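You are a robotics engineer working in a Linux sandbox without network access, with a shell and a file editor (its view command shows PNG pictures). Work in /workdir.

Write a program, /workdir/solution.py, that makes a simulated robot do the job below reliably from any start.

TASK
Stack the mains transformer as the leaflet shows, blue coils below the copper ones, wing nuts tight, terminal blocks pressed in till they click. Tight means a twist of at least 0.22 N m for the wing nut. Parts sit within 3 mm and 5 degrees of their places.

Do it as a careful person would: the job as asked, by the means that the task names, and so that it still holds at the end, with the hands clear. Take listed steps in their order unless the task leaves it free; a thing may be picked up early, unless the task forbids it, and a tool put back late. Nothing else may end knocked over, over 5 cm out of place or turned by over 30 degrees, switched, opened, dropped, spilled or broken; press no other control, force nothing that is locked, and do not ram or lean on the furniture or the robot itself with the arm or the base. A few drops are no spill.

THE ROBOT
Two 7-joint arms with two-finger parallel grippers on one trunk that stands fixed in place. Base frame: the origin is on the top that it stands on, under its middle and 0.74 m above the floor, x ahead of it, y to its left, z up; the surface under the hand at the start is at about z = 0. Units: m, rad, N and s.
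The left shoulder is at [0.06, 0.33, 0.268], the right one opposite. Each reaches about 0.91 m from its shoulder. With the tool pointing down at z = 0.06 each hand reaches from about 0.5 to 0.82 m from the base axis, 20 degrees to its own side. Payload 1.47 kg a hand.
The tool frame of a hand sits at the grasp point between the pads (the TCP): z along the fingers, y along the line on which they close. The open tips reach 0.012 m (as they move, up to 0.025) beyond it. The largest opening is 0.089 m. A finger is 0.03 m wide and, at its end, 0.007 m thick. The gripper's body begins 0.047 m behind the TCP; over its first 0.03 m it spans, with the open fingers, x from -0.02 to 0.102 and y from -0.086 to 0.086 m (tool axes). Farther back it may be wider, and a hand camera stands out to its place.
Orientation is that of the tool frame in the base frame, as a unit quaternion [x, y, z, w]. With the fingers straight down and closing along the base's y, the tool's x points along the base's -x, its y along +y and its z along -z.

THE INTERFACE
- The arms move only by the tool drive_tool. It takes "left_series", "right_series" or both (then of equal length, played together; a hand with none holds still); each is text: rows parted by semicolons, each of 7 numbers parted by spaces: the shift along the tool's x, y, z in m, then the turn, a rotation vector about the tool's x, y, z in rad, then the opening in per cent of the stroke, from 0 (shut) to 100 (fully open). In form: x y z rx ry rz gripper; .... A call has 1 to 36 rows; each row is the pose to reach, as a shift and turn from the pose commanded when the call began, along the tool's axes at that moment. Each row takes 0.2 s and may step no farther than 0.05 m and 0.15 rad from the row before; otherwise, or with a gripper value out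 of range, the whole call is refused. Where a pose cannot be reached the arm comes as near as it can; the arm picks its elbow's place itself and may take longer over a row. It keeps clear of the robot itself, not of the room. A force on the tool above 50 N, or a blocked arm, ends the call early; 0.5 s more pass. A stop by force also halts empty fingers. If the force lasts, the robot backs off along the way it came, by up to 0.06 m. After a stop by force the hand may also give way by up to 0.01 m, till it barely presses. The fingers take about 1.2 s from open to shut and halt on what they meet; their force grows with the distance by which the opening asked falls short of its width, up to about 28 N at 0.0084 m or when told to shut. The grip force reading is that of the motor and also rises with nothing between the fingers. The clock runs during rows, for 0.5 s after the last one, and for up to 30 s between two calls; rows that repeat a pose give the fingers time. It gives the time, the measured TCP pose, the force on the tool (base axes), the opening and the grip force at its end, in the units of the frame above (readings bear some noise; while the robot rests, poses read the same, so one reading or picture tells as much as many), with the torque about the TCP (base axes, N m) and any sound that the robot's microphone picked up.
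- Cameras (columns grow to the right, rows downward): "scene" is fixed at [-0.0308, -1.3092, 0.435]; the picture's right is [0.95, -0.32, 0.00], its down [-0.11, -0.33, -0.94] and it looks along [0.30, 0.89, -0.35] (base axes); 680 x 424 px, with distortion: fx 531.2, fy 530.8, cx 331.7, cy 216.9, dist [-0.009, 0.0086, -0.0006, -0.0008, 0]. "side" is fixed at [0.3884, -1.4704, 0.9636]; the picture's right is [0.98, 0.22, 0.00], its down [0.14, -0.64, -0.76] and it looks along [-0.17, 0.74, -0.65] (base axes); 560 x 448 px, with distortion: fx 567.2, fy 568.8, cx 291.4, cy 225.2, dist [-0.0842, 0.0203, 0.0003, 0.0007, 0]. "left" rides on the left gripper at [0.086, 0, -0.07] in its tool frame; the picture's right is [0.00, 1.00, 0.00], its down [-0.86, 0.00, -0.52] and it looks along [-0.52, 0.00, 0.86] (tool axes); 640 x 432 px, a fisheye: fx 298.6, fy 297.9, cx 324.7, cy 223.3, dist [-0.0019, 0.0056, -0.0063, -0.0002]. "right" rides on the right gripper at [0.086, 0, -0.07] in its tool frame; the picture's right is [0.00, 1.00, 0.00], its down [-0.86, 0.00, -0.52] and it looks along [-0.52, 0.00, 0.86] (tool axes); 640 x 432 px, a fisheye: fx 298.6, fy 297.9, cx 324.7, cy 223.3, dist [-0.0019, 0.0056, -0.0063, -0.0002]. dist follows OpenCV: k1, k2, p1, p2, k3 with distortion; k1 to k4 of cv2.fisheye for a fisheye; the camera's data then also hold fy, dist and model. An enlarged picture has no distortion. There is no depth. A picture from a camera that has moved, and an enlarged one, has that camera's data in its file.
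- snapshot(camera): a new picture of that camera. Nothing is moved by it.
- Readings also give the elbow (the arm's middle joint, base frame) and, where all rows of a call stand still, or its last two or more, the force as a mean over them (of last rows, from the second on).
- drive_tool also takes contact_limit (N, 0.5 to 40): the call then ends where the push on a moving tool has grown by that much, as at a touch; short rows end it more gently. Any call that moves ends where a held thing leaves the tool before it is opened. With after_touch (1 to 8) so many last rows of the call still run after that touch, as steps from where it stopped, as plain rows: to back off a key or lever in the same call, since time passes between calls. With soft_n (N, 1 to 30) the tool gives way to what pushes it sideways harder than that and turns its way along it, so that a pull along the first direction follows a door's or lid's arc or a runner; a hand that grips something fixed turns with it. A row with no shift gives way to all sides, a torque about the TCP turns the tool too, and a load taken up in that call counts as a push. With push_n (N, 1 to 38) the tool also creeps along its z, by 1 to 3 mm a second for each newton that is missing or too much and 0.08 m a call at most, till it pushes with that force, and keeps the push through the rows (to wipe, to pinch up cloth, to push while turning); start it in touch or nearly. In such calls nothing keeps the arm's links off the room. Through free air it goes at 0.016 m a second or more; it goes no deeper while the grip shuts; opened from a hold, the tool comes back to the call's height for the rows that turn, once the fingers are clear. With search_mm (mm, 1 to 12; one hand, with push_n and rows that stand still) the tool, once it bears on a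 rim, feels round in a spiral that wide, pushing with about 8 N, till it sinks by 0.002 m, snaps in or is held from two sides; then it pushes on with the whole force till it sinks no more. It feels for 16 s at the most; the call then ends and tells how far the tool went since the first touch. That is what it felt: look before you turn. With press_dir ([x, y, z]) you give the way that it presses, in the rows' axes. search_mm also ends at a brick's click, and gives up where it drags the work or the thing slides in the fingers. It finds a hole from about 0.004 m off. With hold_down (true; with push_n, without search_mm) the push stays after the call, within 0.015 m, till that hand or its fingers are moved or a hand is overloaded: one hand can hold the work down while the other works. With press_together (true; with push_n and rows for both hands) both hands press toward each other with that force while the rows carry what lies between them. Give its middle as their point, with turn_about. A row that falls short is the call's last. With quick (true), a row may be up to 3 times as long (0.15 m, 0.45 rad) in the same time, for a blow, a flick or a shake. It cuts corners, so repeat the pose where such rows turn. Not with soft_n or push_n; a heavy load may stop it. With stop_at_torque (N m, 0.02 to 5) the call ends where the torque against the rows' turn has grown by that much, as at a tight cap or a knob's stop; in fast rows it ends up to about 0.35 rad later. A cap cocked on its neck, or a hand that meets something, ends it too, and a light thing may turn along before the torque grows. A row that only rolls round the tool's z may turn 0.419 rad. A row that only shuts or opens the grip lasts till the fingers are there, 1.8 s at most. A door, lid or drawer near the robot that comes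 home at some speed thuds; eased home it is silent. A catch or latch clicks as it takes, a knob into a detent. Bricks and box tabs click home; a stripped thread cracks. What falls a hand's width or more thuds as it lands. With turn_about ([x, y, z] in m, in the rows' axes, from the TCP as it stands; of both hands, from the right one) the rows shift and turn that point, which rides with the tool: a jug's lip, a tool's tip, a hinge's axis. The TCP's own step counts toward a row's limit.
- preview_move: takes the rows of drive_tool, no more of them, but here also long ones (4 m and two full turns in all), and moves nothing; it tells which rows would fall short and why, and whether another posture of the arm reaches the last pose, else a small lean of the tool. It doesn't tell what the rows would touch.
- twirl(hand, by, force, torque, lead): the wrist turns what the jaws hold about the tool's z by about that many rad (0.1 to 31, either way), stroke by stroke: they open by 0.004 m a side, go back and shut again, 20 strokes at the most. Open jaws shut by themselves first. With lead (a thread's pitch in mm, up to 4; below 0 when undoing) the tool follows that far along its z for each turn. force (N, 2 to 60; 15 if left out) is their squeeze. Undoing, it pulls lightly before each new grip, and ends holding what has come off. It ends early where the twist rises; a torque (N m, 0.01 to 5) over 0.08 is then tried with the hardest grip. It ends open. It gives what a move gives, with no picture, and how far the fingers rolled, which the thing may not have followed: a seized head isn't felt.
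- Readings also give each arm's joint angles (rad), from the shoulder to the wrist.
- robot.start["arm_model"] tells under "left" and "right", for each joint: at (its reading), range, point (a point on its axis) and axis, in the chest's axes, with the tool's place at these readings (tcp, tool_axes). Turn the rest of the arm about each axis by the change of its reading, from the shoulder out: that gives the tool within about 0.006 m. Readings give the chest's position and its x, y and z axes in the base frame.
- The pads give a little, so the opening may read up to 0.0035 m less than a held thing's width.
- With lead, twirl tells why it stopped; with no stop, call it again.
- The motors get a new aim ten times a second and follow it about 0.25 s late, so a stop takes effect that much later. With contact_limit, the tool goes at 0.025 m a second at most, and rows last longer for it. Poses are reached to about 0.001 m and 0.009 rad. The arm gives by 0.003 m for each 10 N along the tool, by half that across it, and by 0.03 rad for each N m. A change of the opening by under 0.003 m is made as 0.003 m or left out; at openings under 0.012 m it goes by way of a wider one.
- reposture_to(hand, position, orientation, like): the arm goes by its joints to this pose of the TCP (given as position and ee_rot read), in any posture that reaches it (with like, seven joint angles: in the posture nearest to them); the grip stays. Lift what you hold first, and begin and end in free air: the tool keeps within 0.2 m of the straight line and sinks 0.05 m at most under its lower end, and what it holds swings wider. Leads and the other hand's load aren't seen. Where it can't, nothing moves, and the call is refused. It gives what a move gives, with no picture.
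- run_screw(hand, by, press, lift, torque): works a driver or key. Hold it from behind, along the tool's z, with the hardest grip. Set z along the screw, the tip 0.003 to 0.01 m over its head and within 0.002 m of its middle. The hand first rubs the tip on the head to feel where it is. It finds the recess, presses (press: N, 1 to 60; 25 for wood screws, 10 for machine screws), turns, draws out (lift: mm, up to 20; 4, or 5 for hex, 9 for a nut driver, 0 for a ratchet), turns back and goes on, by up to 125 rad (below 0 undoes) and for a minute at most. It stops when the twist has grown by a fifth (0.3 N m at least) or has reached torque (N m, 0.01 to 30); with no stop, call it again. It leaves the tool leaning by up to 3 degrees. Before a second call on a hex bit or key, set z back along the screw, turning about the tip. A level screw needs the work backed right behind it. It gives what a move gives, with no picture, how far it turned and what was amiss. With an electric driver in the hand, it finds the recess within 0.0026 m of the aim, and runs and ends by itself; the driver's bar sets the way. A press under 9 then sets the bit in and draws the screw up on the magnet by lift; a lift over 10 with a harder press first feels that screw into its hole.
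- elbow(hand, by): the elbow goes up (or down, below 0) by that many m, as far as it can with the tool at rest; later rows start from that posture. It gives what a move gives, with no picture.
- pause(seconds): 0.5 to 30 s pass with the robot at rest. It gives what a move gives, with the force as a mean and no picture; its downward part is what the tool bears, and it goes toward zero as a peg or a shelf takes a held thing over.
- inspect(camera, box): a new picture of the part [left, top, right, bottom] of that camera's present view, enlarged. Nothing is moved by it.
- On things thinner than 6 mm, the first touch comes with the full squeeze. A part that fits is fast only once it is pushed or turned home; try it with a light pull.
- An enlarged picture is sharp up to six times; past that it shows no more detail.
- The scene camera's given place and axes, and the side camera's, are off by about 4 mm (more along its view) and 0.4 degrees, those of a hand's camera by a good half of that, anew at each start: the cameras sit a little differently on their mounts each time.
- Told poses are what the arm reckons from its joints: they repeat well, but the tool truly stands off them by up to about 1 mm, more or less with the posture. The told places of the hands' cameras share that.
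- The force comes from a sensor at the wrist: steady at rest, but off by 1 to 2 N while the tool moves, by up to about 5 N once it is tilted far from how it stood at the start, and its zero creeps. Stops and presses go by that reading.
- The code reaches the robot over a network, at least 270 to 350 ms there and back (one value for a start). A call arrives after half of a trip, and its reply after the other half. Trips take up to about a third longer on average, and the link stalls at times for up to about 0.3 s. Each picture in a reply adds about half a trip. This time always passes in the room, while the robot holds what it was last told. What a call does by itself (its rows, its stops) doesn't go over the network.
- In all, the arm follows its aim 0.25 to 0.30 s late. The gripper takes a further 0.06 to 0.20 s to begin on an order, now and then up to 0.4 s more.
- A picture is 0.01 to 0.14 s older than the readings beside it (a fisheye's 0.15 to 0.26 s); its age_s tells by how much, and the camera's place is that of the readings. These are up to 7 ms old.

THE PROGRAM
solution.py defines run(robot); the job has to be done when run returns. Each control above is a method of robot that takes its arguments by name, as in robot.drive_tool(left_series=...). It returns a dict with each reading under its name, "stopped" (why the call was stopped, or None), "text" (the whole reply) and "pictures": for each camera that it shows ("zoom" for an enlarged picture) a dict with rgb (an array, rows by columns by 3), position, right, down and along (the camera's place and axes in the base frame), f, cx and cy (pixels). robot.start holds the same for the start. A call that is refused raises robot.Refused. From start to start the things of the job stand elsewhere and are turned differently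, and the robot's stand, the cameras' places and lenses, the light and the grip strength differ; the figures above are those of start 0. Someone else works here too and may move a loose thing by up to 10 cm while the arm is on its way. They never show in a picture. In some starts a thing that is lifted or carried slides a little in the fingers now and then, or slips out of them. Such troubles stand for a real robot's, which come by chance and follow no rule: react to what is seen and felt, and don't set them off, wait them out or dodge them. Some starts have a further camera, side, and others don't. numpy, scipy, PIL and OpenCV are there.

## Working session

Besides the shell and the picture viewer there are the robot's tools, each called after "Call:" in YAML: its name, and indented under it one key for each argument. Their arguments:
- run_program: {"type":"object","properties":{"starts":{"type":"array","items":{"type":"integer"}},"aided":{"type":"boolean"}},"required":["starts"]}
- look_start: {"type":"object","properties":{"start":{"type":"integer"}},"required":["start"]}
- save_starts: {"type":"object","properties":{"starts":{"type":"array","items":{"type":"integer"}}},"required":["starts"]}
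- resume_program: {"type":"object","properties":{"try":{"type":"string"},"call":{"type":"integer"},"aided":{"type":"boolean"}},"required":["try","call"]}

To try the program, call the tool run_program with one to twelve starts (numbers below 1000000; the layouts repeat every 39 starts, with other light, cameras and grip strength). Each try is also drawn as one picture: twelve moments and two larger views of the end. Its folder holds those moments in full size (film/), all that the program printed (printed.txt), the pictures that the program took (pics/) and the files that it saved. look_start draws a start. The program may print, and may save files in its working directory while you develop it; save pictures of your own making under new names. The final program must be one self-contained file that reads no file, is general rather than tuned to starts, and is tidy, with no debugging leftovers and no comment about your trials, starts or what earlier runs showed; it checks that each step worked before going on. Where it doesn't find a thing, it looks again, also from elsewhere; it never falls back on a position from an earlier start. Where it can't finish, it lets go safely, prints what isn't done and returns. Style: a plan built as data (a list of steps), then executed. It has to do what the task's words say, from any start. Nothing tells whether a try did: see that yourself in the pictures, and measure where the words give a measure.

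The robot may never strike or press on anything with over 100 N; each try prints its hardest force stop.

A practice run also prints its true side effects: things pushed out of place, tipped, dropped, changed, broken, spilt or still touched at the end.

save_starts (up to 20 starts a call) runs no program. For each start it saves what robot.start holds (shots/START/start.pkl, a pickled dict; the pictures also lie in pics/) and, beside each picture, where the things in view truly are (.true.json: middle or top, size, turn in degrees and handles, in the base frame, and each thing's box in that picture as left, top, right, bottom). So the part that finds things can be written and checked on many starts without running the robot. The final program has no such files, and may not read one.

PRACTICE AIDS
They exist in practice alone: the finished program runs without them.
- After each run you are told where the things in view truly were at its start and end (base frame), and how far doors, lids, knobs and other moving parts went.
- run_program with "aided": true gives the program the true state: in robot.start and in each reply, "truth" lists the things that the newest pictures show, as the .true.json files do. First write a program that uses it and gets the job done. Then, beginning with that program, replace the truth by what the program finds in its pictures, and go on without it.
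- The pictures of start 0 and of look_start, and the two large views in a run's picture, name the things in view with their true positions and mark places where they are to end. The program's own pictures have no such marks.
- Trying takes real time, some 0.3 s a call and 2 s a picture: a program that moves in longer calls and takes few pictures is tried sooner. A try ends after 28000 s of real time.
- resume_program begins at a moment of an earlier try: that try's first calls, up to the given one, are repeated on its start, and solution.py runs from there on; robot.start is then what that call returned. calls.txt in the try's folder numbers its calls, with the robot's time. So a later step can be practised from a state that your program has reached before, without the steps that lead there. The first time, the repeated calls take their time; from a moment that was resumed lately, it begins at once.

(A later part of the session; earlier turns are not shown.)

```bash
cd /workdir; cat dev/lg.sh dev/ld.sh; bash dev/lg.sh 44 start20 | tail -70 | cut -c1-220
```

```text
#!/bin/bash
# lg.sh RUN [startS]: log without drive lines and failed alternatives
grep -h -v -E '\] +\. |nut False s0.[0-5]' /workdir/runs/$(printf %03d $1)_${2:-*}/log.txt | cut -c1-150
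#!/bin/bash
# ld.sh RUN FROM TO [startS]: all log lines of calls FROM..TO, shortened
awk -v a=$2 -v b=$3 '{c=substr($1,2)+0} c>=a && c<=b' /workdir/runs/$(printf %03d $1)_${4:-*}/log.txt | grep -v 'nut False s0.[0-5]' | sed -E 's/^\[([0-9]+) [0-9]+ [0-9]+s\] +/\1 /; s/ Q[-0-9.,]+ e[0-9]+/'"${Q:+&}"'/; s/stopped in row/stop/; s/: contact.*//; s/contact_limit/cl/; s/drive //' | cut -c1-${W:-150}
[98 256 413s]   measure#9 core True s0.89 (321.9 -59.3 -0.4 y81.0 t0.1) moved [ 0.01 -0.15 -0.45] 0.1deg
[106 276 425s]   measure#10 spacer True s0.98 (316.1 -95.8 36.5 y170.9 t0.1) moved [0.2  1.04 0.01] 0.1deg
[106 276 426s] LEG blue coil (128.4 130.4 14.0 y3.5 t0.0) right w50 (128.4 130.4 23.6 h3 l-0) -> (327.8 -21.8 63.2 h81 l0) last 1.3s
[112 288 432s]   measure#11 core True s0.90 (322.1 -59.8 -0.5 y80.9 t0.1) moved [ 0.21 -0.52 -0.51] 0.1deg
[115 294 435s]   measure#12 blue coil True s0.93 (128.3 129.4 14.0 y3.8 t0.0) moved [-0.06 -0.98 -0.01] 0.4deg
[123 311 442s]   LOAD#13 blue coil held s1.01 [0.05 0.12 0.17] [ 0.16 -0.1  -0.08]
[124 311 444s]   measure#14 core True s0.88 (322.0 -59.6 -0.8 y81.0 t0.1) moved [-0.05  0.16 -0.76] 0.1deg
[132 330 452s]   measure#15 blue coil True s0.93 (328.3 -21.8 53.3 y81.1 t0.1) moved [0.37 0.32 0.02] 0.1deg
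[132 330 453s] LEG blue coil (224.0 280.3 14.0 y70.2 t0.0) right w50 (227.3 279.2 26.9 h-20 l-15) -> (476.5 240.8 26.9 h180 l-15) stop 0.9s
[135 338 456s]   measure#16 blue coil True s0.94 (225.2 279.9 14.0 y70.4 t0.0) moved [ 1.18 -0.4  -0.02] 0.2deg
[140 351 460s]  > put
[144 362 466s]   LOAD#17 blue coil held s0.99 [ 0.47 -0.29  0.52] [-0.11 -0.17 -0.11]
[150 373 472s]   measure#18 blue coil True s0.95 (480.0 240.9 14.0 y-90.3 t0.0) moved [-0.01  0.1  -0.03] 0.3deg
[150 373 472s] LEG blue coil (480.0 240.9 14.0 y-90.3 t0.0) left w50 (480.0 240.9 23.6 h-0 l0) -> (316.0 -97.2 62.8 h-99 l-0) last 0.8s
[159 399 482s]   measure#19 core True s0.87 (321.0 -59.0 0.3 y81.0 t0.0) moved [-1.03  0.67  0.27] 0.0deg
[162 404 485s]   measure#20 blue coil True s0.88 (478.3 241.8 14.0 y-90.2 t0.0) moved [-1.72  0.87  0.01] 0.2deg
[170 421 492s]   LOAD#21 blue coil held s0.71 [0.39 0.1  0.4 ] [ 0.08 -0.26 -0.06]
[171 421 494s]   measure#22 core True s0.88 (321.0 -59.0 -0.0 y81.0 t0.0) moved [-0.02 -0.07 -0.03] 0.1deg
[178 440 502s]   measure#23 blue coil True s0.94 (315.3 -96.8 54.0 y170.8 t0.0) moved [ 0.34 -0.27  0.01] 0.2deg
[178 440 503s] LEG spacer (293.1 203.0 20.0 y0.4 t0.0) right w50 (293.1 203.0 38.4 h0 l0) -> (326.9 -21.5 89.4 h81 l-0) last 0.2s
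[188 463 512s]   measure#24 core True s0.89 (322.0 -59.8 -0.4 y80.9 t0.1) moved [ 0.96 -0.79 -0.36] 0.1deg
[192 470 515s]   measure#25 spacer True s1.01 (293.7 201.9 20.0 y-0.2 t0.0) moved [ 0.58 -1.12 -0.01] 0.6deg
[200 487 522s]   LOAD#26 spacer held s1.03 [-0.05 -0.02 -0.03] [0.11 0.07 0.01]
[201 487 524s]   measure#27 core True s0.88 (321.9 -59.7 -0.5 y81.1 t0.0) moved [-0.01  0.09 -0.52] 0.1deg
[209 505 535s]   measure#28 spacer True s1.07 (328.3 -22.4 70.5 y81.0 t0.0) moved [ 0.46 -0.22  0.01] 0.0deg
[209 505 535s] LEG spacer (209.6 202.9 20.0 y-0.6 t0.0) right w50 (209.6 202.9 38.4 h89 l0) -> (316.0 -97.3 88.9 h81 l0) last 0.5s
[216 512 540s]   measure#29 core True s0.91 (322.1 -59.9 -0.8 y80.8 t0.1) moved [ 0.13 -0.13 -0.77] 0.3deg
[219 519 543s]   measure#30 spacer True s1.07 (209.6 202.3 20.0 y-0.2 t0.0) moved [-0.   -0.59 -0.01] 0.4deg
[228 537 552s]   LOAD#31 spacer held s1.04 [0.25 0.29 0.33] [-0.24  0.28  0.02]
[229 537 553s]   measure#32 core True s0.92 (322.0 -59.9 -0.7 y80.8 t0.1) moved [-0.03 -0.03 -0.71] 0.1deg
[237 555 565s]   measure#33 spacer True s1.08 (316.3 -97.8 70.3 y-9.4 t0.1) moved [ 0.4  -0.53  0.01] 0.2deg
[237 555 567s] LEG copper coil (-0.9 -161.8 14.0 y56.4 t0.0) right w50 (1.8 -157.8 28.4 h-124 l30) -> (327.2 -27.0 101.7 h81 l30) last 2.0s
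[243 563 572s]   measure#34 core True s0.93 (322.3 -59.5 -0.3 y81.0 t0.1) moved [ 0.22  0.4  -0.34] 0.2deg
[247 574 577s]   measure#35 copper coil True s1.10 (-3.2 -162.6 14.0 y56.3 t0.0) moved [-2.32 -0.77  0.01] 0.0deg
[253 592 581s] TROUBLE in take : the fingers did not close on the copper coil
[253 592 582s] LEG copper coil (-3.2 -162.6 14.0 y56.3 t0.0) right w50 (-7.2 -159.9 28.4 h-34 l30) -> (327.3 -26.8 102.1 h81 l30) last 1.1s
[260 606 588s]   measure#36 core True s0.94 (322.3 -59.6 -0.2 y81.0 t0.2) moved [ 0.06 -0.15 -0.16] 0.2deg
[261 606 590s]   preview: right hand would fall short: row 19 (row ... right hand would fall short: row 19 (row 19: the arm would meet the robot's bod
[262 606 591s]   preview: right hand would fall short: row 21, 22, ... d would fall short: row 21, 22, 23, 24, 25 (row 21: the arm would meet the robo
[262 606 591s]  > straighten
[267 615 593s] REFUSED reposture_to it found no way there; nothing moved
[268 615 594s] RETREAT 3
[270 618 594s] REFUSED reposture_to it found no way there; nothing moved
[273 627 599s]   measure#37 copper coil False s0.00 (-3.2 -162.6 14.0 y56.3 t0.0) moved [0. 0. 0.] 0.0deg
[273 627 599s]   measure#38 copper coil False s0.00 (-3.2 -162.6 14.0 y56.3 t0.0) moved [0. 0. 0.] 0.0deg
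[273 627 599s] TROUBLE in take : the copper coil is not where it was
[273 627 599s]  > seek
[287 658 611s] SEARCH#39 copper coil [  -3.21 -162.57   14.01] 4 views
[287 658 638s]   GUESSES ['-89 -145 14 s1.08', '-2 -162 16 s0.17']
[299 702 667s] LOCATE#40 copper coil guess (-1.7 -162.0 15.8 y59.7 t8.9) -> (-26.8 -154.7 20.4 y-108.9 t25.2) slant 25 s0.07 4 views 16s None
[324 781 690s] SEARCH#41 copper coil [ 150.   -189.17    0.  ] 4 views
[324 781 730s]   GUESSES ['348 -75 122 s0.29', '339 -164 147 s0.18', '197 -94 19 s-0.09', '151 -190 0 s-1.51']
[339 836 747s] SEARCH#42 copper coil [150.    70.83   0.  ] 4 views
[339 836 776s]   GUESSES ['328 -148 123 s0.55', '188 -153 25 s0.38', '366 49 154 s0.21', '161 115 18 s-0.10']
[358 897 820s] LOCATE#43 copper coil guess (328.1 -147.8 123.2 y-73.2 t39.9) -> (328.2 -146.0 115.2 y77.0 t42.5) slant 43 s0.07 4 views 25s None
[375 948 837s] SEARCH#44 copper coil [ 150.   -449.17    0.  ] 4 views
[375 948 862s]   GUESSES ['219 -638 13 s0.44', '277 -626 23 s0.22', '150 -449 0 s-1.35']
[388 995 877s] SEARCH#45 copper coil [ 430.   -189.17    0.  ] 4 views
[388 995 900s]   GUESSES ['447 -50 33 s0.39', '445 -143 34 s0.36', '443 -200 32 s0.19', '449 -98 26 s0.08']
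[401 1044 917s] SEARCH#46 copper coil [430.    70.83   0.  ] 4 views
[401 1044 935s]   GUESSES ['292 237 31 s0.27', '454 -5 34 s0.09', '344 118 15 s-0.06', '465 -85 25 s-0.65']
[419 1100 989s] SEARCH#47 copper coil [150.   330.83   0.  ] 4 views
[419 1100 1010s]   GUESSES ['167 199 28 s0.44', '166 134 17 s0.36', '149 331 -0 s-1.07']
[434 1151 1059s] SEARCH#48 copper coil [ 430.   -449.17    0.  ] 4 views
[434 1151 1078s]   GUESSES ['446 -256 39 s0.22', '356 -548 19 s0.04', '339 -467 34 s-0.03', '316 -629 2 s-0.43']
[448 1194 1121s] SEARCH#49 copper coil [430.   330.83   0.  ] 4 views
[448 1194 1138s]   GUESSES ['360 235 55 s0.31', '441 103 24 s0.30', '371 263 44 s0.26', '345 214 27 s0.10']
[448 1194 1138s] TROUBLE in seek : a copper coil is nowhere to be seen
[448 1194 1138s]  > withdraw
[450 1219 1153s] END
```

View /workdir/runs/044_start20/film.png

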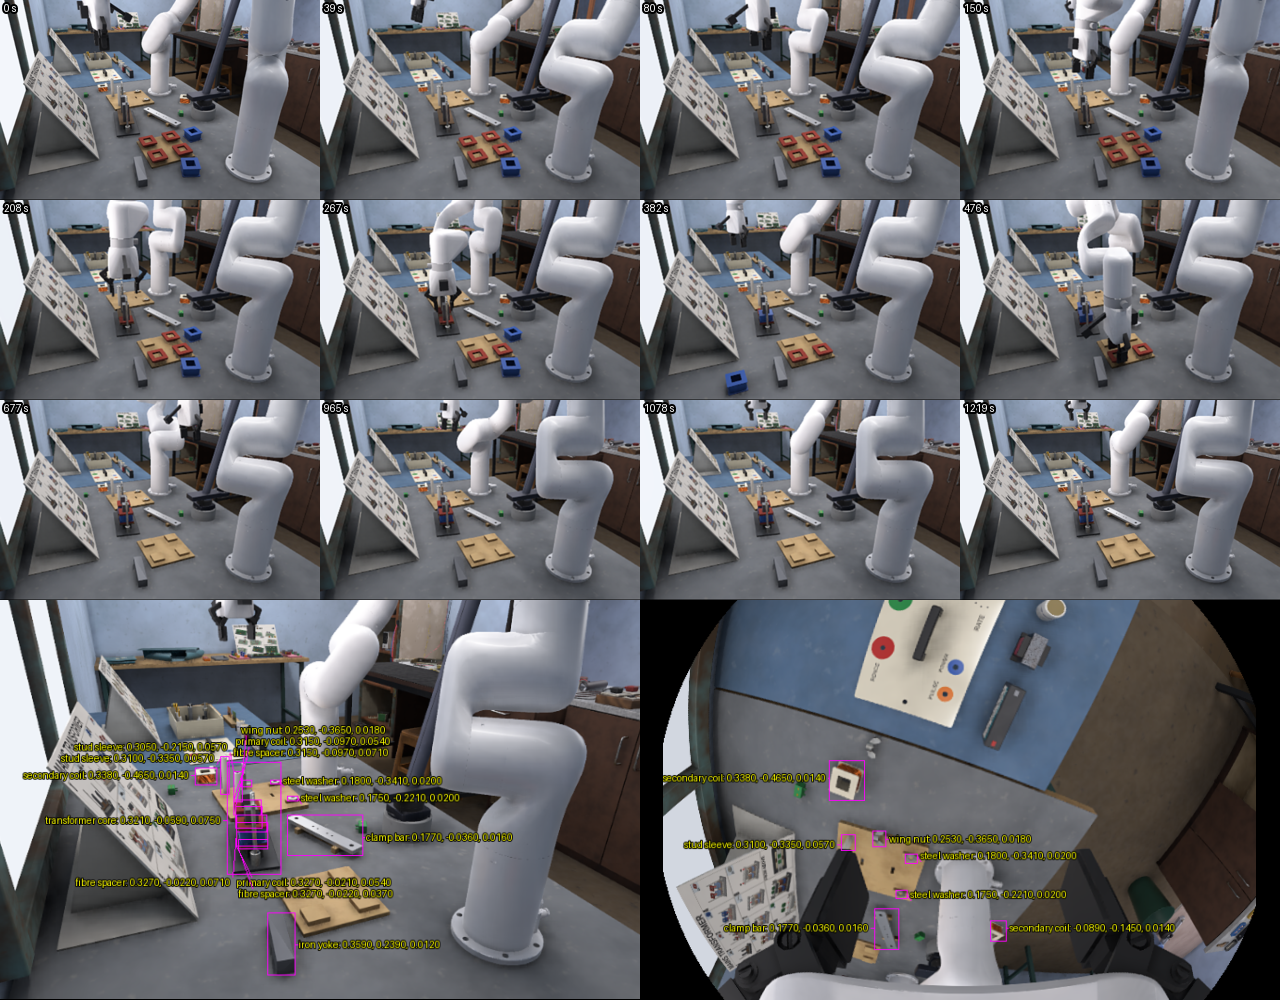

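```bash
cd /workdir && cat src/e_bench.py
```

```text
# ---------------------------------------------------------------- what lies on the bench

# For each kind: how many there are, and the heights (mm) of what it may be laid out on.
KIT = {"board": (1, [0]), "bar": (1, [12]), "spacer": (4, [17]), "blue coil": (2, [0]), "copper coil": (2, [0]),
       "sleeve": (2, [10]), "washer": (2, [18]), "yoke": (1, [0]), "terminal": (2, [0, 10]), "nut": (2, [0, 10])}
LANDMARKS = ("bar", "spacer", "blue coil")
BENCH_HALF_WIDTH, SMALL = 0.56, 40 * MM
FOUND_SUPPORT, FOUND_COLOUR = 0.4, 0.45


def overlap(one, other):
    return np.concatenate([np.maximum(one[:2], other[:2]), np.minimum(one[2:], other[2:])])


def square_about(pose, half):
    return np.concatenate([pose[:2, 3] - half, pose[:2, 3] + half])


def distinct(things):
    """The things by falling score, less those that lie within a better one."""
    kept = []
    for thing in sorted(things, key=lambda thing: -thing.score):
        if all(gap_between(thing.pose, other.pose) > min(thing.shape.radius, 20 * MM) for other in kept):
            kept.append(thing)
    return kept


class Bench:
    """The things that have been found, and where."""

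    def __init__(self):
        self.things = [Thing("robot", np.eye(4))]
        self.fitted = {}        # the parts that are in place, with their seats
        self.room = Thing("room", np.eye(4))
        self.area = np.array([-0.05, -1.05, 0.7, 0.7])

    def of_kind(self, kind):
        return [thing for thing in self.things if thing.kind == kind]

    def loose(self, kind):
        return [thing for thing in self.of_kind(kind) if thing not in self.fitted]

    def besides(self, *left_out):
        return [thing for thing in self.things if thing not in left_out]

    def covers(self, pose):
        return (pose[:2, 3] > self.area[:2]).all() and (pose[:2, 3] < self.area[2:]).all()

    def obstacles(self, hand, *left_out):
        return self.besides(*left_out) + [self.room, Thing("parked arm", shift(hand.arm.base[0], -hand.arm.base[1]))]

    def floor_under(self, point):
        """The height of the highest low top of a holder under the point."""
        column = np.array([(point[0], point[1], z) for z in np.arange(40, -1, -1) * MM])
        gaps = np.min([distance_to(thing.shape.solids, to_local(thing.pose, column))
                       for thing in self.things if not thing.shape.pinches], 0)
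        return float(column[gaps < 0.5 * MM, 2].max(initial=0.0))

    def judged(self, kind, pose, picture):
        pose = refine(SHAPES[kind], pose, [picture], self.things, reach=3 * MM)
        return Thing(kind, pose, support(SHAPES[kind], pose, [picture], self.things))

    def candidates(self, kind, floor, picture):
        """Things of the kind in the picture, laid out on the floor: the bench, their own holder or the board."""
        shape, strip = SHAPES[kind], picture.camera[1, 3] + np.array([-9, -0.22, 9, 0.22])
        area = overlap(overlap(self.area, picture.footprint()), strip)
        for board in self.of_kind("board") if floor and not shape.holder else []:
            area = overlap(area, square_about(board.pose, board.shape.radius))
        for pose in detect(kind, floor, picture, area, self.things, 8) if min(area[2:] - area[:2]) > 0.02 else []:
            borne = shape.holder or bool(floor) == bool(self.floor_under(pose[:3, 3]))
            if borne and face_colour(shape, pose, picture, self.things) > FOUND_COLOUR / 2:
                thing = self.judged(kind, pose, picture)
                if thing.score > FOUND_SUPPORT and face_colour(shape, thing.pose, picture, self.things) > FOUND_COLOUR:
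                    yield thing

    def find(self, kind, count, pictures, floors):
        """The likeliest things of the kind, as they are laid out on one of the floors."""
        found = distinct([thing for picture in pictures * bool(count) for floor in floors
                          for thing in self.candidates(kind, floor * MM, picture)])[:count + 4]
        for thing in found:
            views = [self.judged(kind, thing.pose, picture).score for picture in pictures
                     if picture.shows(thing, self.things)]
            thing.score = float(np.mean([thing.score, *views]))
        return [thing for thing in distinct(found)[:count] if thing.score > FOUND_SUPPORT]

    def clash(self, shape, pose):
        """How much of a thing would lie within the bench or the known things."""
        def depths(points):
            gaps = [distance_to(thing.shape.solids, to_local(thing.pose, points)) for thing in self.things]
            return -np.min([points[:, Z], *gaps], 0)

        return (2 * np.mean(depths(to_world(pose, shape.edges[:, :3])) > 2.5 * MM)
                + np.average(depths(to_world(pose, shape.inner)) > 1.2 * MM, weights=shape.bulk))

    def weighed(self, kind, pose, pictures, play):
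        """The thing, fitted to the pictures; it scores less where it is hidden, in other things or off colour."""
        shape = SHAPES[kind]
        pose = refine(shape, pose, pictures, self.things, play, reach=4 * MM)
        shown, in_all = (sum(len(picture.visible_edges(shape, pose, others)) for picture in pictures)
                         for others in (self.things, []))
        clash = min(self.clash(shape, raised(pose, doubt)) for doubt in (0, 5 * pictures[0].pixel_size(pose[:3, 3])))
        known = any(np.linalg.norm((twin.pose - pose)[:3, 3]) < 11 * MM for twin in self.of_kind(kind))
        off_colour = max(FOUND_COLOUR - body_colour(shape, pose, pictures, self.things), 0) * (shape.colour != "grey")
        score = support(shape, pose, pictures, self.things) * min(2.5 * shown / (in_all + 1), 1)
        return Thing(kind, pose, score - clash - known - off_colour)

    def guesses(self, kind, near, pictures):
        """Where a thing may have fallen or been moved to from the pose near, the likeliest first."""
        shape = SHAPES[kind]
        if shape.radius < SMALL:
            spots = busy_spots(kind, pictures, square_about(near, 0.2), self.things)
            found = [pose for spot in itertools.islice(spots, 6 if shape.colour == "grey" else 4)
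                     for pose in search(kind, pictures, spot, [0.6 * shape.radius + 4 * MM] * 3, self.things, 2, 1.25)]
        else:
            found = search(kind, pictures, np.array([*near[:2, 3], 0.08]), (0.15, 0.15, 0.08), self.things, 8, 1.5)
        things = [self.weighed(kind, pose, pictures, LOOSE) for pose in found]
        below = max((self.weighed(kind, raised(near, -drop), pictures, LOOSE)
                     for drop in np.arange(0, max(near[2, 3], MM), 6 * MM)), key=lambda each: each.score)
        return distinct([replace(below, score=below.score + 0.15), *things])

    def locate(self, kind, guess, pictures):
        """The best fit of a thing that may lie any way at all, near the guess."""
        def best_of(poses):
            return max((self.weighed(kind, pose, pictures, LOOSE) for pose in poses), key=lambda each: each.score)

        shape = SHAPES[kind]
        thing = best_of([guess, *search(kind, pictures, guess[:3, 3], [24 * MM] * 3, self.things, 4)])
        thing = best_of([thing.pose, sweep(shape, thing.pose, pictures, self.things, (0, 0, 0, 0, 0, math.pi), 2 * MM)])
        levers = np.r_[1, 1, 1, np.hypot(np.roll(shape.half_sizes, 1), np.roll(shape.half_sizes, 2))]
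        for nudge in np.random.default_rng(0).normal(size=(40, 6)) * 3 * MM / levers:
            if thing.score < 0.9:
                thing = max(thing, best_of([thing.pose @ from_twist(nudge)]), key=lambda each: each.score)
        thing = best_of([thing.pose @ other for other in (np.eye(4), *shape.similar)])
        floor = floor_of(shape, thing.pose)
        flat = self.weighed(kind, levelled(shape, thing.pose, floor), pictures, ON_TOP)
        if flat.score < thing.score - 0.04:
            return thing
        known = self.floor_under(flat.pose[:3, 3])
        return replace(flat, pose=levelled(shape, flat.pose, known if abs(floor - known) < 3 * MM else floor))

    def find_core(self, pictures):
        self.things += self.find("core", 1, pictures, [0])
        if not self.of_kind("core"):
            return False
        middle = self.of_kind("core")[0].pose[1, 3]
        self.room.pose = shift(y=middle)
        self.area[1::2] = middle - BENCH_HALF_WIDTH, middle + BENCH_HALF_WIDTH
        shape = SHAPES["leaflet"]
        near = [picture for picture in pictures if abs(picture.camera[1, 3] - middle) < 0.45]
        pose = sweep(shape, shift(0.51, middle) @ shape.rests[0].pose, near, [], (0.08, 0.25, 0, 0, 0, 0.2), 6 * MM)
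        self.things.append(Thing("leaflet", refine(shape, pose, near, [], ON_TOP, reach=8 * MM)))
        return True

    def find_kit(self, kinds, pictures):
        """Looks for what is missing of the kinds, as they are laid out; tells whether all are there now."""
        for kind in kinds:
            shape, (count, floors) = SHAPES[kind], KIT[kind]
            for thing in self.find(kind, count - len(self.of_kind(kind)), pictures, floors):
                self.things.append(thing)
                if shape.holder:
                    self.things.append(Thing(shape.holder, raised(thing.pose, -thing.pose[2, 3])))
            for board in self.of_kind("board"):
                if sum(side * np.sign(to_local(board.pose, thing.pose[:3, 3])[Y])
                       for name, side in (("sleeve", 1), ("washer", -1)) for thing in self.of_kind(name)) < 0:
                    board.pose = board.pose @ turn(Z, math.pi)
        return all(len(self.of_kind(kind)) == KIT[kind][0] for kind in kinds)

    def free_spots(self, thing, near):
        """Bare places on the bench for the thing, spread out, the best first."""
        xs, ys = np.arange(0.14, 0.52, 0.02), np.arange(self.area[1] + 0.1, self.area[3] - 0.1, 0.02)
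        points = np.array(list(itertools.product(xs, ys, [5 * MM])))
        room = np.min([distance_to(t.shape.solids, to_local(t.pose, points)) for t in self.besides(thing)], 0)
        room -= thing.shape.radius
        cost = np.linalg.norm(points[:, :2] - near, axis=1) + 5 * np.clip(0.06 - room, 0, None)
        cost[room < 15 * MM] = np.inf
        while np.isfinite(cost.min()):
            best = points[cost.argmin()]
            cost[np.linalg.norm(points - best, axis=1) < 0.09] = np.inf
            yield shift(best[0], best[1])
```

```bash
cd /workdir && cat src/f_planner.py
```

```text
# ---------------------------------------------------------------- choosing grips and routes

LEANS = (math.radians(-32), math.radians(62))
FINGER_ROOM, LET_GO_ROOM = 6 * MM, 3 * MM       # between a pad and the part, going in and coming out
PAD_HALF_WIDTH, TIP_THICKNESS, TIP_CLEAR = 15.5 * MM, 7 * MM, 0.7 * MM
ASLANT = 0.17                                   # how far the closing axis may be off the level
LOOK_HEIGHT, CARRY_HEIGHT, HIGH_UP = 70 * MM, 70 * MM, 0.25
EXTRA_LEG, GOOD_ROUTE, BAD_ROUTE = 1.5, 2.0, 11.0


@dataclass(eq=False)
class Grip:
    tool: np.ndarray        # in the part's frame
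    width: float
    cost: float
    rough: bool = False     # whether the part may well shift as the fingers close


@dataclass(eq=False)
class Seat:
    """Where a part is to go. It is lowered the last rise over or into the holder."""
    pose: np.ndarray        # in the frame of the holder, or of the base if there is none
    holder: Thing = None
    rise: float = 0.0
    leans: tuple = LEANS

    @property
    def place(self):
        return self.holder.pose @ self.pose if self.holder else self.pose

    def settled(self, shape):
        """How a part lies once it is let go here; one that can roll will."""
        if self.holder:
            return self.place
        return max(similar_poses(shape, levelled(shape, self.place, 0)), key=lambda each: round(abs(each[2, X]), 2))

    def holds(self, thing):
        """Whether the thing sits in the seat, or is so nearly on a leg or stud that it cannot be elsewhere."""
        miss = (thing.pose - self.place)[:3, 3]
        if thing.shape.spins:
            return np.hypot(*miss[:2]) < 4 * MM and -11 * MM < miss[Z] < 3 * MM and thing.pose[2, Z] > 0.99
        askew = min(angle_between(thing.pose, self.place @ same) for same in thing.shape.alike)
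        sideways, turned = (4 * MM, 0.15) if self.rise else (2 * MM, 0.05)
        return np.linalg.norm(miss / (sideways, sideways, 3 * MM)) < 1 and askew < turned


@dataclass(eq=False)
class Leg:
    """One carry of a part, from where it lies to a seat."""
    thing: Thing
    hand: Hand
    grip: Grip
    seat: Seat
    last: bool
    views: list = ()        # pictures of the seat's holder
    taken_at: np.ndarray = None

    @property
    def start(self):
        return self.thing.pose @ self.grip.tool

    @property
    def end(self):
        return self.seat.place @ self.grip.tool


def best_cover(patch, floors):
    """Where the middle of the pads' tip goes (tool x, z) for both pads to cover the patch, clear of the floors."""
    tips = np.dstack(np.meshgrid(np.arange(-16, 16.1, 1), np.arange(-8, 16.1, 0.25))).reshape(-1, 2) * MM
    tips += patch[:, ::2].mean(0)
    for down, depth in floors:
        tips = tips[tips @ down + PAD_HALF_WIDTH * abs(down[0]) <= depth + 1e-6]
    if not len(tips):
        return None, 0.0
    offset = patch[:, ::2] - tips[:, None]
    inside = np.clip(np.minimum(PAD_HALF_WIDTH - abs(offset[..., 0]), -offset[..., 1]) / (3.5 * MM), 0, 1)
    cover = np.min([inside[:, side * (patch[:, Y] - patch[:, Y].mean()) > -1 * MM].mean(1) for side in (1, -1)], 0)
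    best = np.argmax(cover - 2 * abs(tips[:, 0] - patch[:, X].mean()) - tips[:, 1])
    return tips[best], float(cover[best])


@functools.cache
def grips_of(kind):
    """All ways to hold a part with the closing axis about level and the tips clear of what it lies on."""
    shape, grips = SHAPES[kind], {}
    for faces, sign, angle in ((faces, *way) for faces in shape.pinches
                               for way in itertools.product((1, -1), faces.angles)):
        axis, ahead = sign * faces.axis, np.eye(3)[Z if abs(faces.axis[Z]) < 0.5 else Y]
        frame = make_pose(np.stack([np.cross(axis, ahead), axis, ahead], 1), (0, 0, 0)) @ turn(Y, angle)
        lying = [side @ frame for side in undersides(shape)]
        floors = [(-pose[2, :3:2], pose[2, 3] - abs(pose[2, Y]) * (faces.width / 2 + TIP_THICKNESS) + dip)
                  for pose in lying if abs(pose[2, Y]) < ASLANT and LEANS[0] < lean_of(pose) < LEANS[1]
                  for dip in {-TIP_CLEAR, shape.dip or -TIP_CLEAR}]
        for from_and_to in itertools.combinations_with_replacement(floors, 2):
            tip, cover = best_cover(to_local(frame, faces.patch), from_and_to)
            if cover > shape.least_cover:
                tool = frame @ shift(tip[0], 0, tip[1] - tip_reach(faces.width))
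                if spares(kind, tool, faces.width):
                    grips[np.round(tool, 5).tobytes()] = Grip(tool, faces.width, 2.5 * (1 - cover) + faces.cost)
    return list(grips.values())


def spares(kind, tool, width):
    """Whether the open hand keeps clear of the part."""
    return clearance(moved_balls(tool, hand_balls(width + 2 * FINGER_ROOM)), [Thing(kind, np.eye(4))]) > 2 * MM


def rough_grips(thing, shallow):
    """Pinches from all round on whatever lies between the pads, with the tips that far above the part's
    lowest point. They serve only to move it out of a corner."""
    grips = []
    points = to_world(thing.pose, thing.shape.outline(np.ones(3))[:, :3])
    depth = thing.pose[2, 3] - points[:, Z].min() - shallow
    for heading, lean in itertools.product(np.arange(24) * math.pi / 12, np.radians(np.arange(-30, 61, 15))):
        frame = tool_pose(thing.pose[:3, 3], heading, lean)
        local = to_local(frame, points)
        local = local[np.linalg.norm(local, axis=1) < 0.06]
        tip, cover = best_cover(local, [(-frame[2, :3:2], depth)])
        if cover > 0.08:
            across = local[(abs(local[:, X] - tip[0]) < PAD_HALF_WIDTH) & (local[:, Z] < tip[1] + 2 * MM), Y]
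            width = 2 * MM * math.ceil(np.ptp(across) / (2 * MM))
            middle = (across.min() + across.max()) / 2
            tool = inverse(thing.pose) @ frame @ shift(tip[0], middle, tip[1] - tip_reach(width))
            if width < STROKE - 2 * FINGER_ROOM and spares(thing.kind, tool, width):
                grips.append(Grip(tool, width, 2.5 * (1 - cover), True))
    narrowest = min((grip.width for grip in grips), default=0)
    return [replace(grip, cost=grip.cost + min(14 * (grip.width / narrowest - 1), 6)) for grip in grips]


class Planner:
    """Finds the hand, the grip and the stops by which a part gets to its seat."""

    def __init__(self, bench, hands):
        self.bench, self.hands = bench, hands
        self.failed = []        # hands and the tool poses at which they had no luck
        self.corners = []       # places from which parts had to be moved first

    def tool_costs(self, hand, tools, width, thing, pose, rise, placing):
        """What speaks against working at the tool poses, coming down from above (inf: impossible)."""
        joints, costs = hand.arm.solve_many(tools)
        for other, tool in self.failed:
            if other is hand:
                costs += 2 * (np.linalg.norm((tools - tool)[:, :3] * (0.1, 0.1, 0.1, 1), axis=(1, 2)) < 0.045)
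        good = np.flatnonzero(np.isfinite(costs))
        if len(good):
            tools, top = tools[good], rise + (LOOK_HEIGHT / 2 if placing else LOOK_HEIGHT)
            obstacles, floor = self.bench.obstacles(hand, thing), floor_of(thing.shape, pose) + 1.5 * MM
            room, way = LET_GO_ROOM if placing else FINGER_ROOM, np.c_[way_up(tools), np.zeros(len(tools))][:, None]
            balls = moved_balls(tools, np.vstack([tip_balls(width), hand_balls(width + 2 * room)]))
            balls = np.hstack([balls, hand.arm.link_balls(joints[good])]) + thing.shape.dip * placing * way
            under = clearance(balls, obstacles, below=floor)
            beside = np.min([clearance(balls + height * way, obstacles, above=floor)
                             for height in np.linspace(0, top, 2 + int(top / 0.025))], 0)
            squeeze = np.maximum(-0.6 * MM - under, 1.5 * MM - beside)
            costs[good] += (0.5 * hand.arm.solve_many(raised(tools, top, way[:, 0, :3]))[1]
                            + 1.8 * abs(lean_of(tools)) + 2 * abs(tools[:, 2, Y])
                            + np.clip(1 - beside / (12 * MM), 0, 1) + (squeeze > 0) * (6 + squeeze / MM))
            costs[good[squeeze > (0 if placing else 2 * MM)]] = np.inf
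        return costs

    def costs(self, thing, poses, placing, rise=0.0, allowed=LEANS, grips=None):
        """Costs by pose, hand and grip of taking the thing from, or putting it in, each of the poses."""
        grips = grips or grips_of(thing.kind)
        widths = np.array([grip.width for grip in grips])
        tools = np.array(poses)[:, None] @ np.array([grip.tool for grip in grips])
        leans = lean_of(tools)
        usable = ((abs(tools[..., 2, Y]) < ASLANT + slant_of(thing.shape, poses[-1]))
                  & (leans > allowed[0] - 0.03) & (leans < allowed[1] + 0.03))
        costs = np.full((len(self.hands), *usable.shape), np.inf)
        for width in set(widths[usable.any(0)]):
            chosen = usable & (widths == width)
            first, back = alike_among(tools[chosen], 0.2 * MM)
            for k, hand in enumerate(self.hands):
                costs[k, chosen] = self.tool_costs(hand, tools[chosen][first], width, thing, poses[0], rise,
                                                   placing)[back]
        return costs.swapaxes(0, 1) + [grip.cost / 2 for grip in grips]

    def stops(self, thing, seat, sides):
        """Groups of seats in which the thing could wait for another grip, the likeliest first."""
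        groups = []
        for board in self.bench.of_kind("board") if thing.kind == "terminal" else []:
            for side in (1, -1):
                slot = shift(0, side * 35 * MM, BOARD_TOP + 8 * MM)
                if clearance(np.r_[(board.pose @ slot)[:3, 3], 0.02][None], self.bench.besides(board, thing)) > 0:
                    groups.append([Seat(slot @ turn(Z, angle), board, 7 * MM) for angle in (0, math.pi)])
        halfway = (thing.pose[:2, 3] + 2 * seat.place[:2, 3]) / 3
        for spot in itertools.islice(self.bench.free_spots(thing, halfway), 12):
            groups.append([Seat(spot @ turn(Z, k * math.pi / 6) @ side) for side in sides for k in range(12)])
        shunned = self.corners + [tool for _, tool in self.failed]
        return sorted(groups, key=lambda group: sum(gap_between(group[0].place, pose) < 0.08 for pose in shunned))

    def leg(self, thing, costs, seat, last):
        hand, grip = np.unravel_index(costs.argmin(), costs.shape)
        return Leg(thing, self.hands[hand], grips_of(thing.kind)[grip], seat, last)

    def first_leg(self, thing, seat):
        """The first leg of the cheapest route, of up to four legs, from where the thing is to the seat."""
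        start = self.costs(thing, [thing.pose], False)[0]
        seats = [replace(seat, pose=seat.pose @ same)
                 for same in (symmetries(12) if thing.shape.spins else thing.shape.alike)]
        ends = self.costs(thing, [each.place for each in seats], True, seat.rise, seat.leans)
        if np.isinf(ends).all():
            raise GiveUp(f"no hand can reach the {thing.kind}'s place")
        direct = (start + ends).min((1, 2))
        best, leg = direct.min(), self.leg(thing, start + ends[direct.argmin()], seats[direct.argmin()], True)
        stops, puts, takes = [], ends[:0], ends[:0]
        for count, group in enumerate(self.stops(thing, seat, standing_poses(thing.shape))):
            if best < GOOD_ROUTE + 1.5 * count or np.isinf(start).all():
                break
            stops += group
            puts = np.vstack([puts, self.costs(thing, [stop.place for stop in group], True, group[0].rise)])
            takes = np.vstack([takes, self.costs(thing, [stop.settled(thing.shape) for stop in group], False)])
            onward = ends.min(0)        # by hand and grip, from holding the thing to its seat
            for _ in range(3):
                by_stop = puts + EXTRA_LEG + (takes + onward).min((1, 2), keepdims=True)
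                onward = np.minimum(onward, by_stop.min(0))
            routes = (start + by_stop).min((1, 2))
            if routes.min() < best:
                index = routes.argmin()
                best, leg = routes[index], self.leg(thing, start + by_stop[index], stops[index], False)
        with contextlib.suppress(Lost):
            taking = start[self.hands.index(leg.hand), grips_of(thing.kind).index(leg.grip)]
            if np.isinf(best) or best > BAD_ROUTE and taking > BAD_ROUTE / 2:
                return self.out_of_corner(thing, seat)
        if np.isinf(best):
            raise Lost(f"no hand can take the {thing.kind} as it seems to lie")
        return leg

    def out_of_corner(self, thing, seat):
        """A leg that moves the thing to a free spot with any grip that gets at it."""
        self.corners.append(thing.pose)
        height = 2 * (thing.pose[2, 3] - lowest_of(thing.shape, thing.pose))
        options = [(grips, self.costs(thing, [thing.pose], False, grips=grips)[0])
                   for grips in (grips_of(thing.kind), *(rough_grips(thing, TIP_CLEAR + share * height)
                                                         for share in (0, 0.3, 0.55))) if grips]
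        for grips, start in sorted(options, key=lambda option: option[1].min() + 2 * option[0][0].rough):
            with contextlib.suppress(GiveUp):
                return self.to_stop(thing, thing.pose, seat, grips, start)
        raise Lost(f"no hand gets at the {thing.kind}")

    def to_stop(self, thing, taken_at, seat, grips, start):
        """A leg that just sets the thing down elsewhere; start has the costs by hand and grip of holding it."""
        as_taken = make_pose(taken_at[:3, :3], (0, 0, taken_at[2, 3] - lowest_of(thing.shape, taken_at)))
        sides = [*standing_poses(thing.shape) * (not grips[0].rough), as_taken]
        legs = []
        for group in self.stops(thing, seat, sides) if np.isfinite(start).any() else []:
            costs = start + self.costs(thing, [stop.place for stop in group], True, group[0].rise, grips=grips)
            if np.isfinite(costs.min()):
                again = self.costs(thing, [stop.settled(thing.shape) for stop in group], False).min((1, 2))
                costs += np.minimum(again, BAD_ROUTE)[:, None, None]
                stop, hand, grip = np.unravel_index(costs.argmin(), costs.shape)
                legs.append((costs.min() + 0.3 * len(legs),
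                             Leg(thing, self.hands[hand], grips[grip], group[stop], False, taken_at=taken_at)))
                if costs.min() - start.min() < GOOD_ROUTE + 1.5 * len(legs):
                    break
        if not legs:
            raise GiveUp(f"there is no way to set the {thing.kind} down elsewhere")
        return min(legs, key=lambda entry: entry[0])[1]

    def way_out(self, leg):
        """A leg that sets the hand's load down with the grip that it has."""
        start = np.array([[0 if hand is leg.hand else np.inf] for hand in self.hands])
        return self.to_stop(leg.thing, leg.taken_at, leg.seat, [leg.grip], start)

    def hands_for(self, place):
        """The hands, first the one that is more at ease pointing straight down on the place."""
        def cost(hand):
            radius, bearing = polar(place, hand.arm.base)[:2]
            tools = np.array([raised(tool_pose(place[:3, 3], bearing), height) for height in (0.02, 0.07)])
            return min(hand.arm.solve(tools)[1].sum(), 9 + radius) - 0.5 * hand.calibrated
        return sorted(self.hands, key=cost)

    def are_free(self, hand, poses):
        """For each pose, whether the hand can be there, clear of all things."""
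        joints, costs = hand.arm.solve(poses)
        balls = np.hstack([moved_balls(poses, hand.balls()), hand.arm.link_balls(joints)])
        return np.isfinite(costs) & (clearance(balls, self.bench.obstacles(hand, hand.load)) > 2 * MM)

    def retreat(self, hand, goal):
        """A way to one side and up, for a hand that cannot simply rise; the side toward the goal comes first."""
        start, ahead = hand.aim, math.atan2(*(goal - hand.aim)[1::-1, 3])
        upright = tool_pose(start[:3, 3], heading_of(start))
        for step, angle, pose in itertools.product((0.08, 0.16), (0, 0.9, -0.9, 1.8, -1.8, math.pi), (start, upright)):
            aside = shift(step * math.cos(ahead + angle), step * math.sin(ahead + angle)) @ pose
            poses = between(start, aside) + between(aside, raised(aside, max(HIGH_UP + 0.03 - aside[2, 3], 0.02)))
            if self.are_free(hand, np.array(poses)).all() and hand.would_reach(poses):
                return poses
        return []

    def path(self, hand, end, onward=()):
        """A swing of the wrist round the arm's base, high enough above all things, to the end pose."""
        balls, obstacles = hand.balls(), self.bench.obstacles(hand, hand.load)
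        paths = []
        for bulge in (0.0, -0.08, 0.08, -0.16, 0.16, -0.28):
            poses = hand.arc_to(end, bulge)
            count, shares = len(poses), np.linspace(0, 1, len(poses))
            spread = moved_balls(poses, balls)
            lowest = (spread[..., 2] - spread[..., 3]).min(1)
            lifts = np.maximum(CARRY_HEIGHT - lowest, 0) if count > 3 else np.zeros(count)
            margins = np.clip(np.minimum(shares, 1 - shares) * count * 6 * MM, 1 * MM, 18 * MM)
            for _ in range(16):
                spread = moved_balls(np.array([raised(*pair) for pair in zip(poses, lifts)]), balls)
                blocked = clearance(spread, obstacles) < margins
                lifts += 0.02 * blocked
                if not blocked.any():
                    break
            heights = np.pad(poses[:, 2, 3] + lifts, 1, mode="edge")
            poses[:, 2, 3] = np.max([heights[:-2], heights[1:-1], heights[2:]], 0)
            joints, costs = hand.arm.solve(poses[1:])
            if not blocked.any() and clearance(hand.arm.link_balls(joints), obstacles[:-1]).min() > 0:
                paths.append((min(costs.max(), 9) + 10 * lifts.max() + 2 * abs(bulge), [*poses, end]))
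                if paths[-1][0] < 1.2:
                    break
        for _, poses in sorted(paths, key=lambda entry: entry[0]):
            if hand.would_reach([*poses, *onward]):
                return poses
        return None
```

```bash
cd /workdir && bash dev/lg.sh 44 start22 | awk '/LEG terminal|no hand/{p=1} p' | head -70 | cut -c1-170
```

```text
[776 1665 1886s] TROUBLE in first_leg : no hand can take the terminal as it seems to lie
[776 1665 1886s]  > seek
[792 1712 1919s] SEARCH#155 terminal [  92.45 -242.25    9.  ] 4 views
[792 1712 1934s]   GUESSES ['94 -242 10 s0.73']
[804 1751 1972s] LOCATE#156 terminal guess (94.3 -242.2 10.3 y-167.6 t0.5) -> (94.5 -241.7 9.0 y12.2 t0.0) slant 0 s0.77 4 views 8s None
[804 1751 1977s] LEG terminal (94.5 -241.7 9.0 y12.2 t0.0) right w24 (114.3 -244.8 34.9 h165 l45) -> (155.6 30.9 35.1 h135 l45) stop 5.0s
[805 1751 1985s]   preview: right hand would fall short: row 25, 26  ... right hand would fall short: row 25, 26 (row 25: the arm would meet the robot
[806 1751 1986s]   preview: right hand would fall short: row 24, 25  ... right hand would fall short: row 24, 25 (row 24: the arm would meet the robot
[807 1751 1988s]   preview: right hand would fall short: row 24, 25  ... right hand would fall short: row 24, 25 (row 24: the arm would meet the robot
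[808 1751 1989s]   preview: right hand would fall short: row 27, 28  ... right hand would fall short: row 27, 28 (row 27: the arm would meet the robot
[809 1751 1990s]   preview: right hand would fall short: row 19, 26, ... ight hand would fall short: row 19, 26, 27 (row 19: the arm would meet the ro
[810 1751 1991s]   preview: right hand would fall short: row 24, 25  ... right hand would fall short: row 24, 25 (row 24: the arm would meet the robot
[810 1751 1991s]  > straighten
[815 1776 1998s]   preview: right hand would fall short: row 16, 17, ... right hand would fall short: row 16, 17, 18 (row 16: the arm would meet the r
[816 1776 1998s]   preview: right hand would fall short: row 19, 20, ... right hand would fall short: row 19, 20, 21 (row 19: the arm would meet the r
[817 1776 1999s]   preview: right hand would fall short: row 19, 20, ... right hand would fall short: row 19, 20, 21 (row 19: the arm would meet the r
[818 1776 2000s]   preview: right hand would fall short: row 22, 23, ... right hand would fall short: row 22, 23, 24 (row 22: the arm would meet the r
[819 1776 2002s]   preview: right hand would fall short: row 22, 23, ... right hand would fall short: row 22, 23, 24 (row 22: the arm would meet the r
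[820 1776 2003s]   preview: right hand would fall short: row 18, 27, ...  hand would fall short: row 18, 27, 28, 29 (row 18: the arm would meet the ro
[820 1776 2003s] TROUBLE in swing : the right arm finds no way there
[820 1776 2011s] LEG terminal (94.5 -241.7 9.0 y12.2 t0.0) right w30 (100.0 -234.3 40.0 h60 l-30) -> (141.1 -127.2 40.2 h90 l-30) stop 8.5s
[823 1793 2021s]   measure#157 terminal True s0.91 (93.1 -242.1 9.0 y12.6 t0.0) moved [-1.38 -0.37 -0.01] 0.4deg
[823 1793 2021s]   measure#158 terminal True s0.65 (92.7 -243.4 8.0 y13.2 t0.0) moved [-1.75 -1.69 -0.01] 1.0deg
[823 1793 2021s]   measure#159 terminal False s0.43 (94.5 -241.7 9.0 y12.2 t0.0) moved [0. 0. 0.] 0.0deg
[823 1793 2022s]   measure#160 terminal False s0.41 (94.5 -241.7 9.0 y12.2 t0.0) moved [0. 0. 0.] 0.0deg
[823 1793 2022s]   measure#161 terminal True s0.65 (93.0 -242.0 9.0 y-166.1 t0.0) moved [-1.45 -0.28 -0.  ] 1.7deg
[823 1793 2022s]   measure#162 terminal False s0.51 (94.5 -241.7 9.0 y-167.8 t0.0) moved [0. 0. 0.] 0.0deg
[823 1793 2022s]   measure#163 terminal True s0.98 (93.0 -242.1 9.0 y-166.4 t0.0) moved [-1.49 -0.36 -0.  ] 1.4deg
[823 1793 2022s]   measure#164 terminal False s0.55 (94.5 -241.7 8.0 y-167.8 t0.0) moved [0. 0. 0.] 0.0deg
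[828 1804 2029s] TROUBLE in deliver : the terminal slipped from the fingers
[830 1807 2031s]  > seek
[842 1830 2048s] SEARCH#165 terminal [  91.15 -245.09   45.89] 4 views
[842 1830 2068s]   GUESSES ['85 -252 11 s0.75']
[854 1870 2103s] LOCATE#166 terminal guess (84.6 -251.8 11.0 y-165.1 t0.3) -> (84.5 -251.6 9.0 y15.0 t0.0) slant 0 s0.77 4 views 13s None
[854 1870 2106s] TROUBLE in first_leg : no hand can take the terminal as it seems to lie
[854 1870 2106s]  > seek
[867 1907 2133s] SEARCH#167 terminal [  84.47 -251.64    9.  ] 4 views
[867 1907 2149s]   GUESSES ['85 -252 10 s0.84']
[879 1948 2183s] LOCATE#168 terminal guess (85.4 -252.1 9.9 y-164.6 t0.0) -> (85.2 -251.8 9.0 y15.1 t0.0) slant 0 s0.72 4 views 8s None
[879 1948 2186s] TROUBLE in first_leg : no hand can take the terminal as it seems to lie
[879 1948 2186s]  > seek
[891 1983 2207s] SEARCH#169 terminal [  85.21 -251.79    9.  ] 4 views
[891 1983 2221s]   GUESSES ['85 -252 9 s0.74']
[903 2022 2251s] LOCATE#170 terminal guess (85.1 -252.3 9.3 y14.9 t1.0) -> (85.2 -251.6 9.0 y14.8 t0.0) slant 0 s0.77 4 views 8s None
[903 2022 2253s] TROUBLE in first_leg : no hand can take the terminal as it seems to lie
[903 2022 2253s]  > seek
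[915 2057 2268s] SEARCH#171 terminal [  85.23 -251.64    9.  ] 4 views
[915 2057 2282s]   GUESSES ['85 -252 10 s0.96']
[927 2096 2307s] LOCATE#172 terminal guess (85.2 -252.2 9.6 y15.5 t0.7) -> (85.0 -251.7 9.0 y14.8 t0.0) slant 0 s0.68 4 views 8s None
[927 2096 2309s] TROUBLE in first_leg : no hand can take the terminal as it seems to lie
[927 2096 2309s]  > seek
[939 2131 2326s] SEARCH#173 terminal [  84.97 -251.7     9.  ] 4 views
[939 2131 2341s]   GUESSES ['85 -252 10 s0.95']
[951 2171 2365s] LOCATE#174 terminal guess (85.2 -252.3 10.3 y15.0 t0.4) -> (84.8 -252.0 9.0 y15.6 t0.0) slant 0 s0.65 4 views 7s None
[951 2171 2367s] TROUBLE in first_leg : no hand can take the terminal as it seems to lie
[951 2171 2367s]  > seek
[963 2206 2382s] SEARCH#175 terminal [  84.83 -251.99    9.  ] 4 views
[963 2206 2397s]   GUESSES ['85 -252 10 s0.98']
[975 2246 2421s] LOCATE#176 terminal guess (84.9 -252.2 9.7 y15.2 t0.8) -> (84.7 -252.0 9.0 y15.4 t0.0) slant 0 s0.70 4 views 7s None
[975 2246 2423s] TROUBLE in first_leg : no hand can take the terminal as it seems to lie
[975 2246 2423s]  > seek
[987 2280 2439s] SEARCH#177 terminal [  84.73 -252.02    9.  ] 4 views
[987 2280 2452s]   GUESSES ['85 -252 10 s0.97']
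[999 2319 2474s] LOCATE#178 terminal guess (84.9 -252.1 9.8 y15.3 t0.6) -> (84.7 -251.8 9.0 y14.9 t0.0) slant 0 s0.76 4 views 7s None
[999 2319 2475s] TROUBLE in first_leg : no hand can take the terminal as it seems to lie
[999 2319 2475s]  > seek
[1011 2353 2491s] SEARCH#179 terminal [  84.72 -251.81    9.  ] 4 views
[1011 2353 2505s]   GUESSES ['85 -252 10 s0.95']
[1023 2391 2527s] LOCATE#180 terminal guess (84.7 -252.1 9.6 y15.0 t1.0) -> (84.7 -251.9 9.0 y14.8 t0.0) slant 0 s0.79 4 views 7s None
[1023 2391 2529s] TROUBLE in first_leg : no hand can take the terminal as it seems to lie
```

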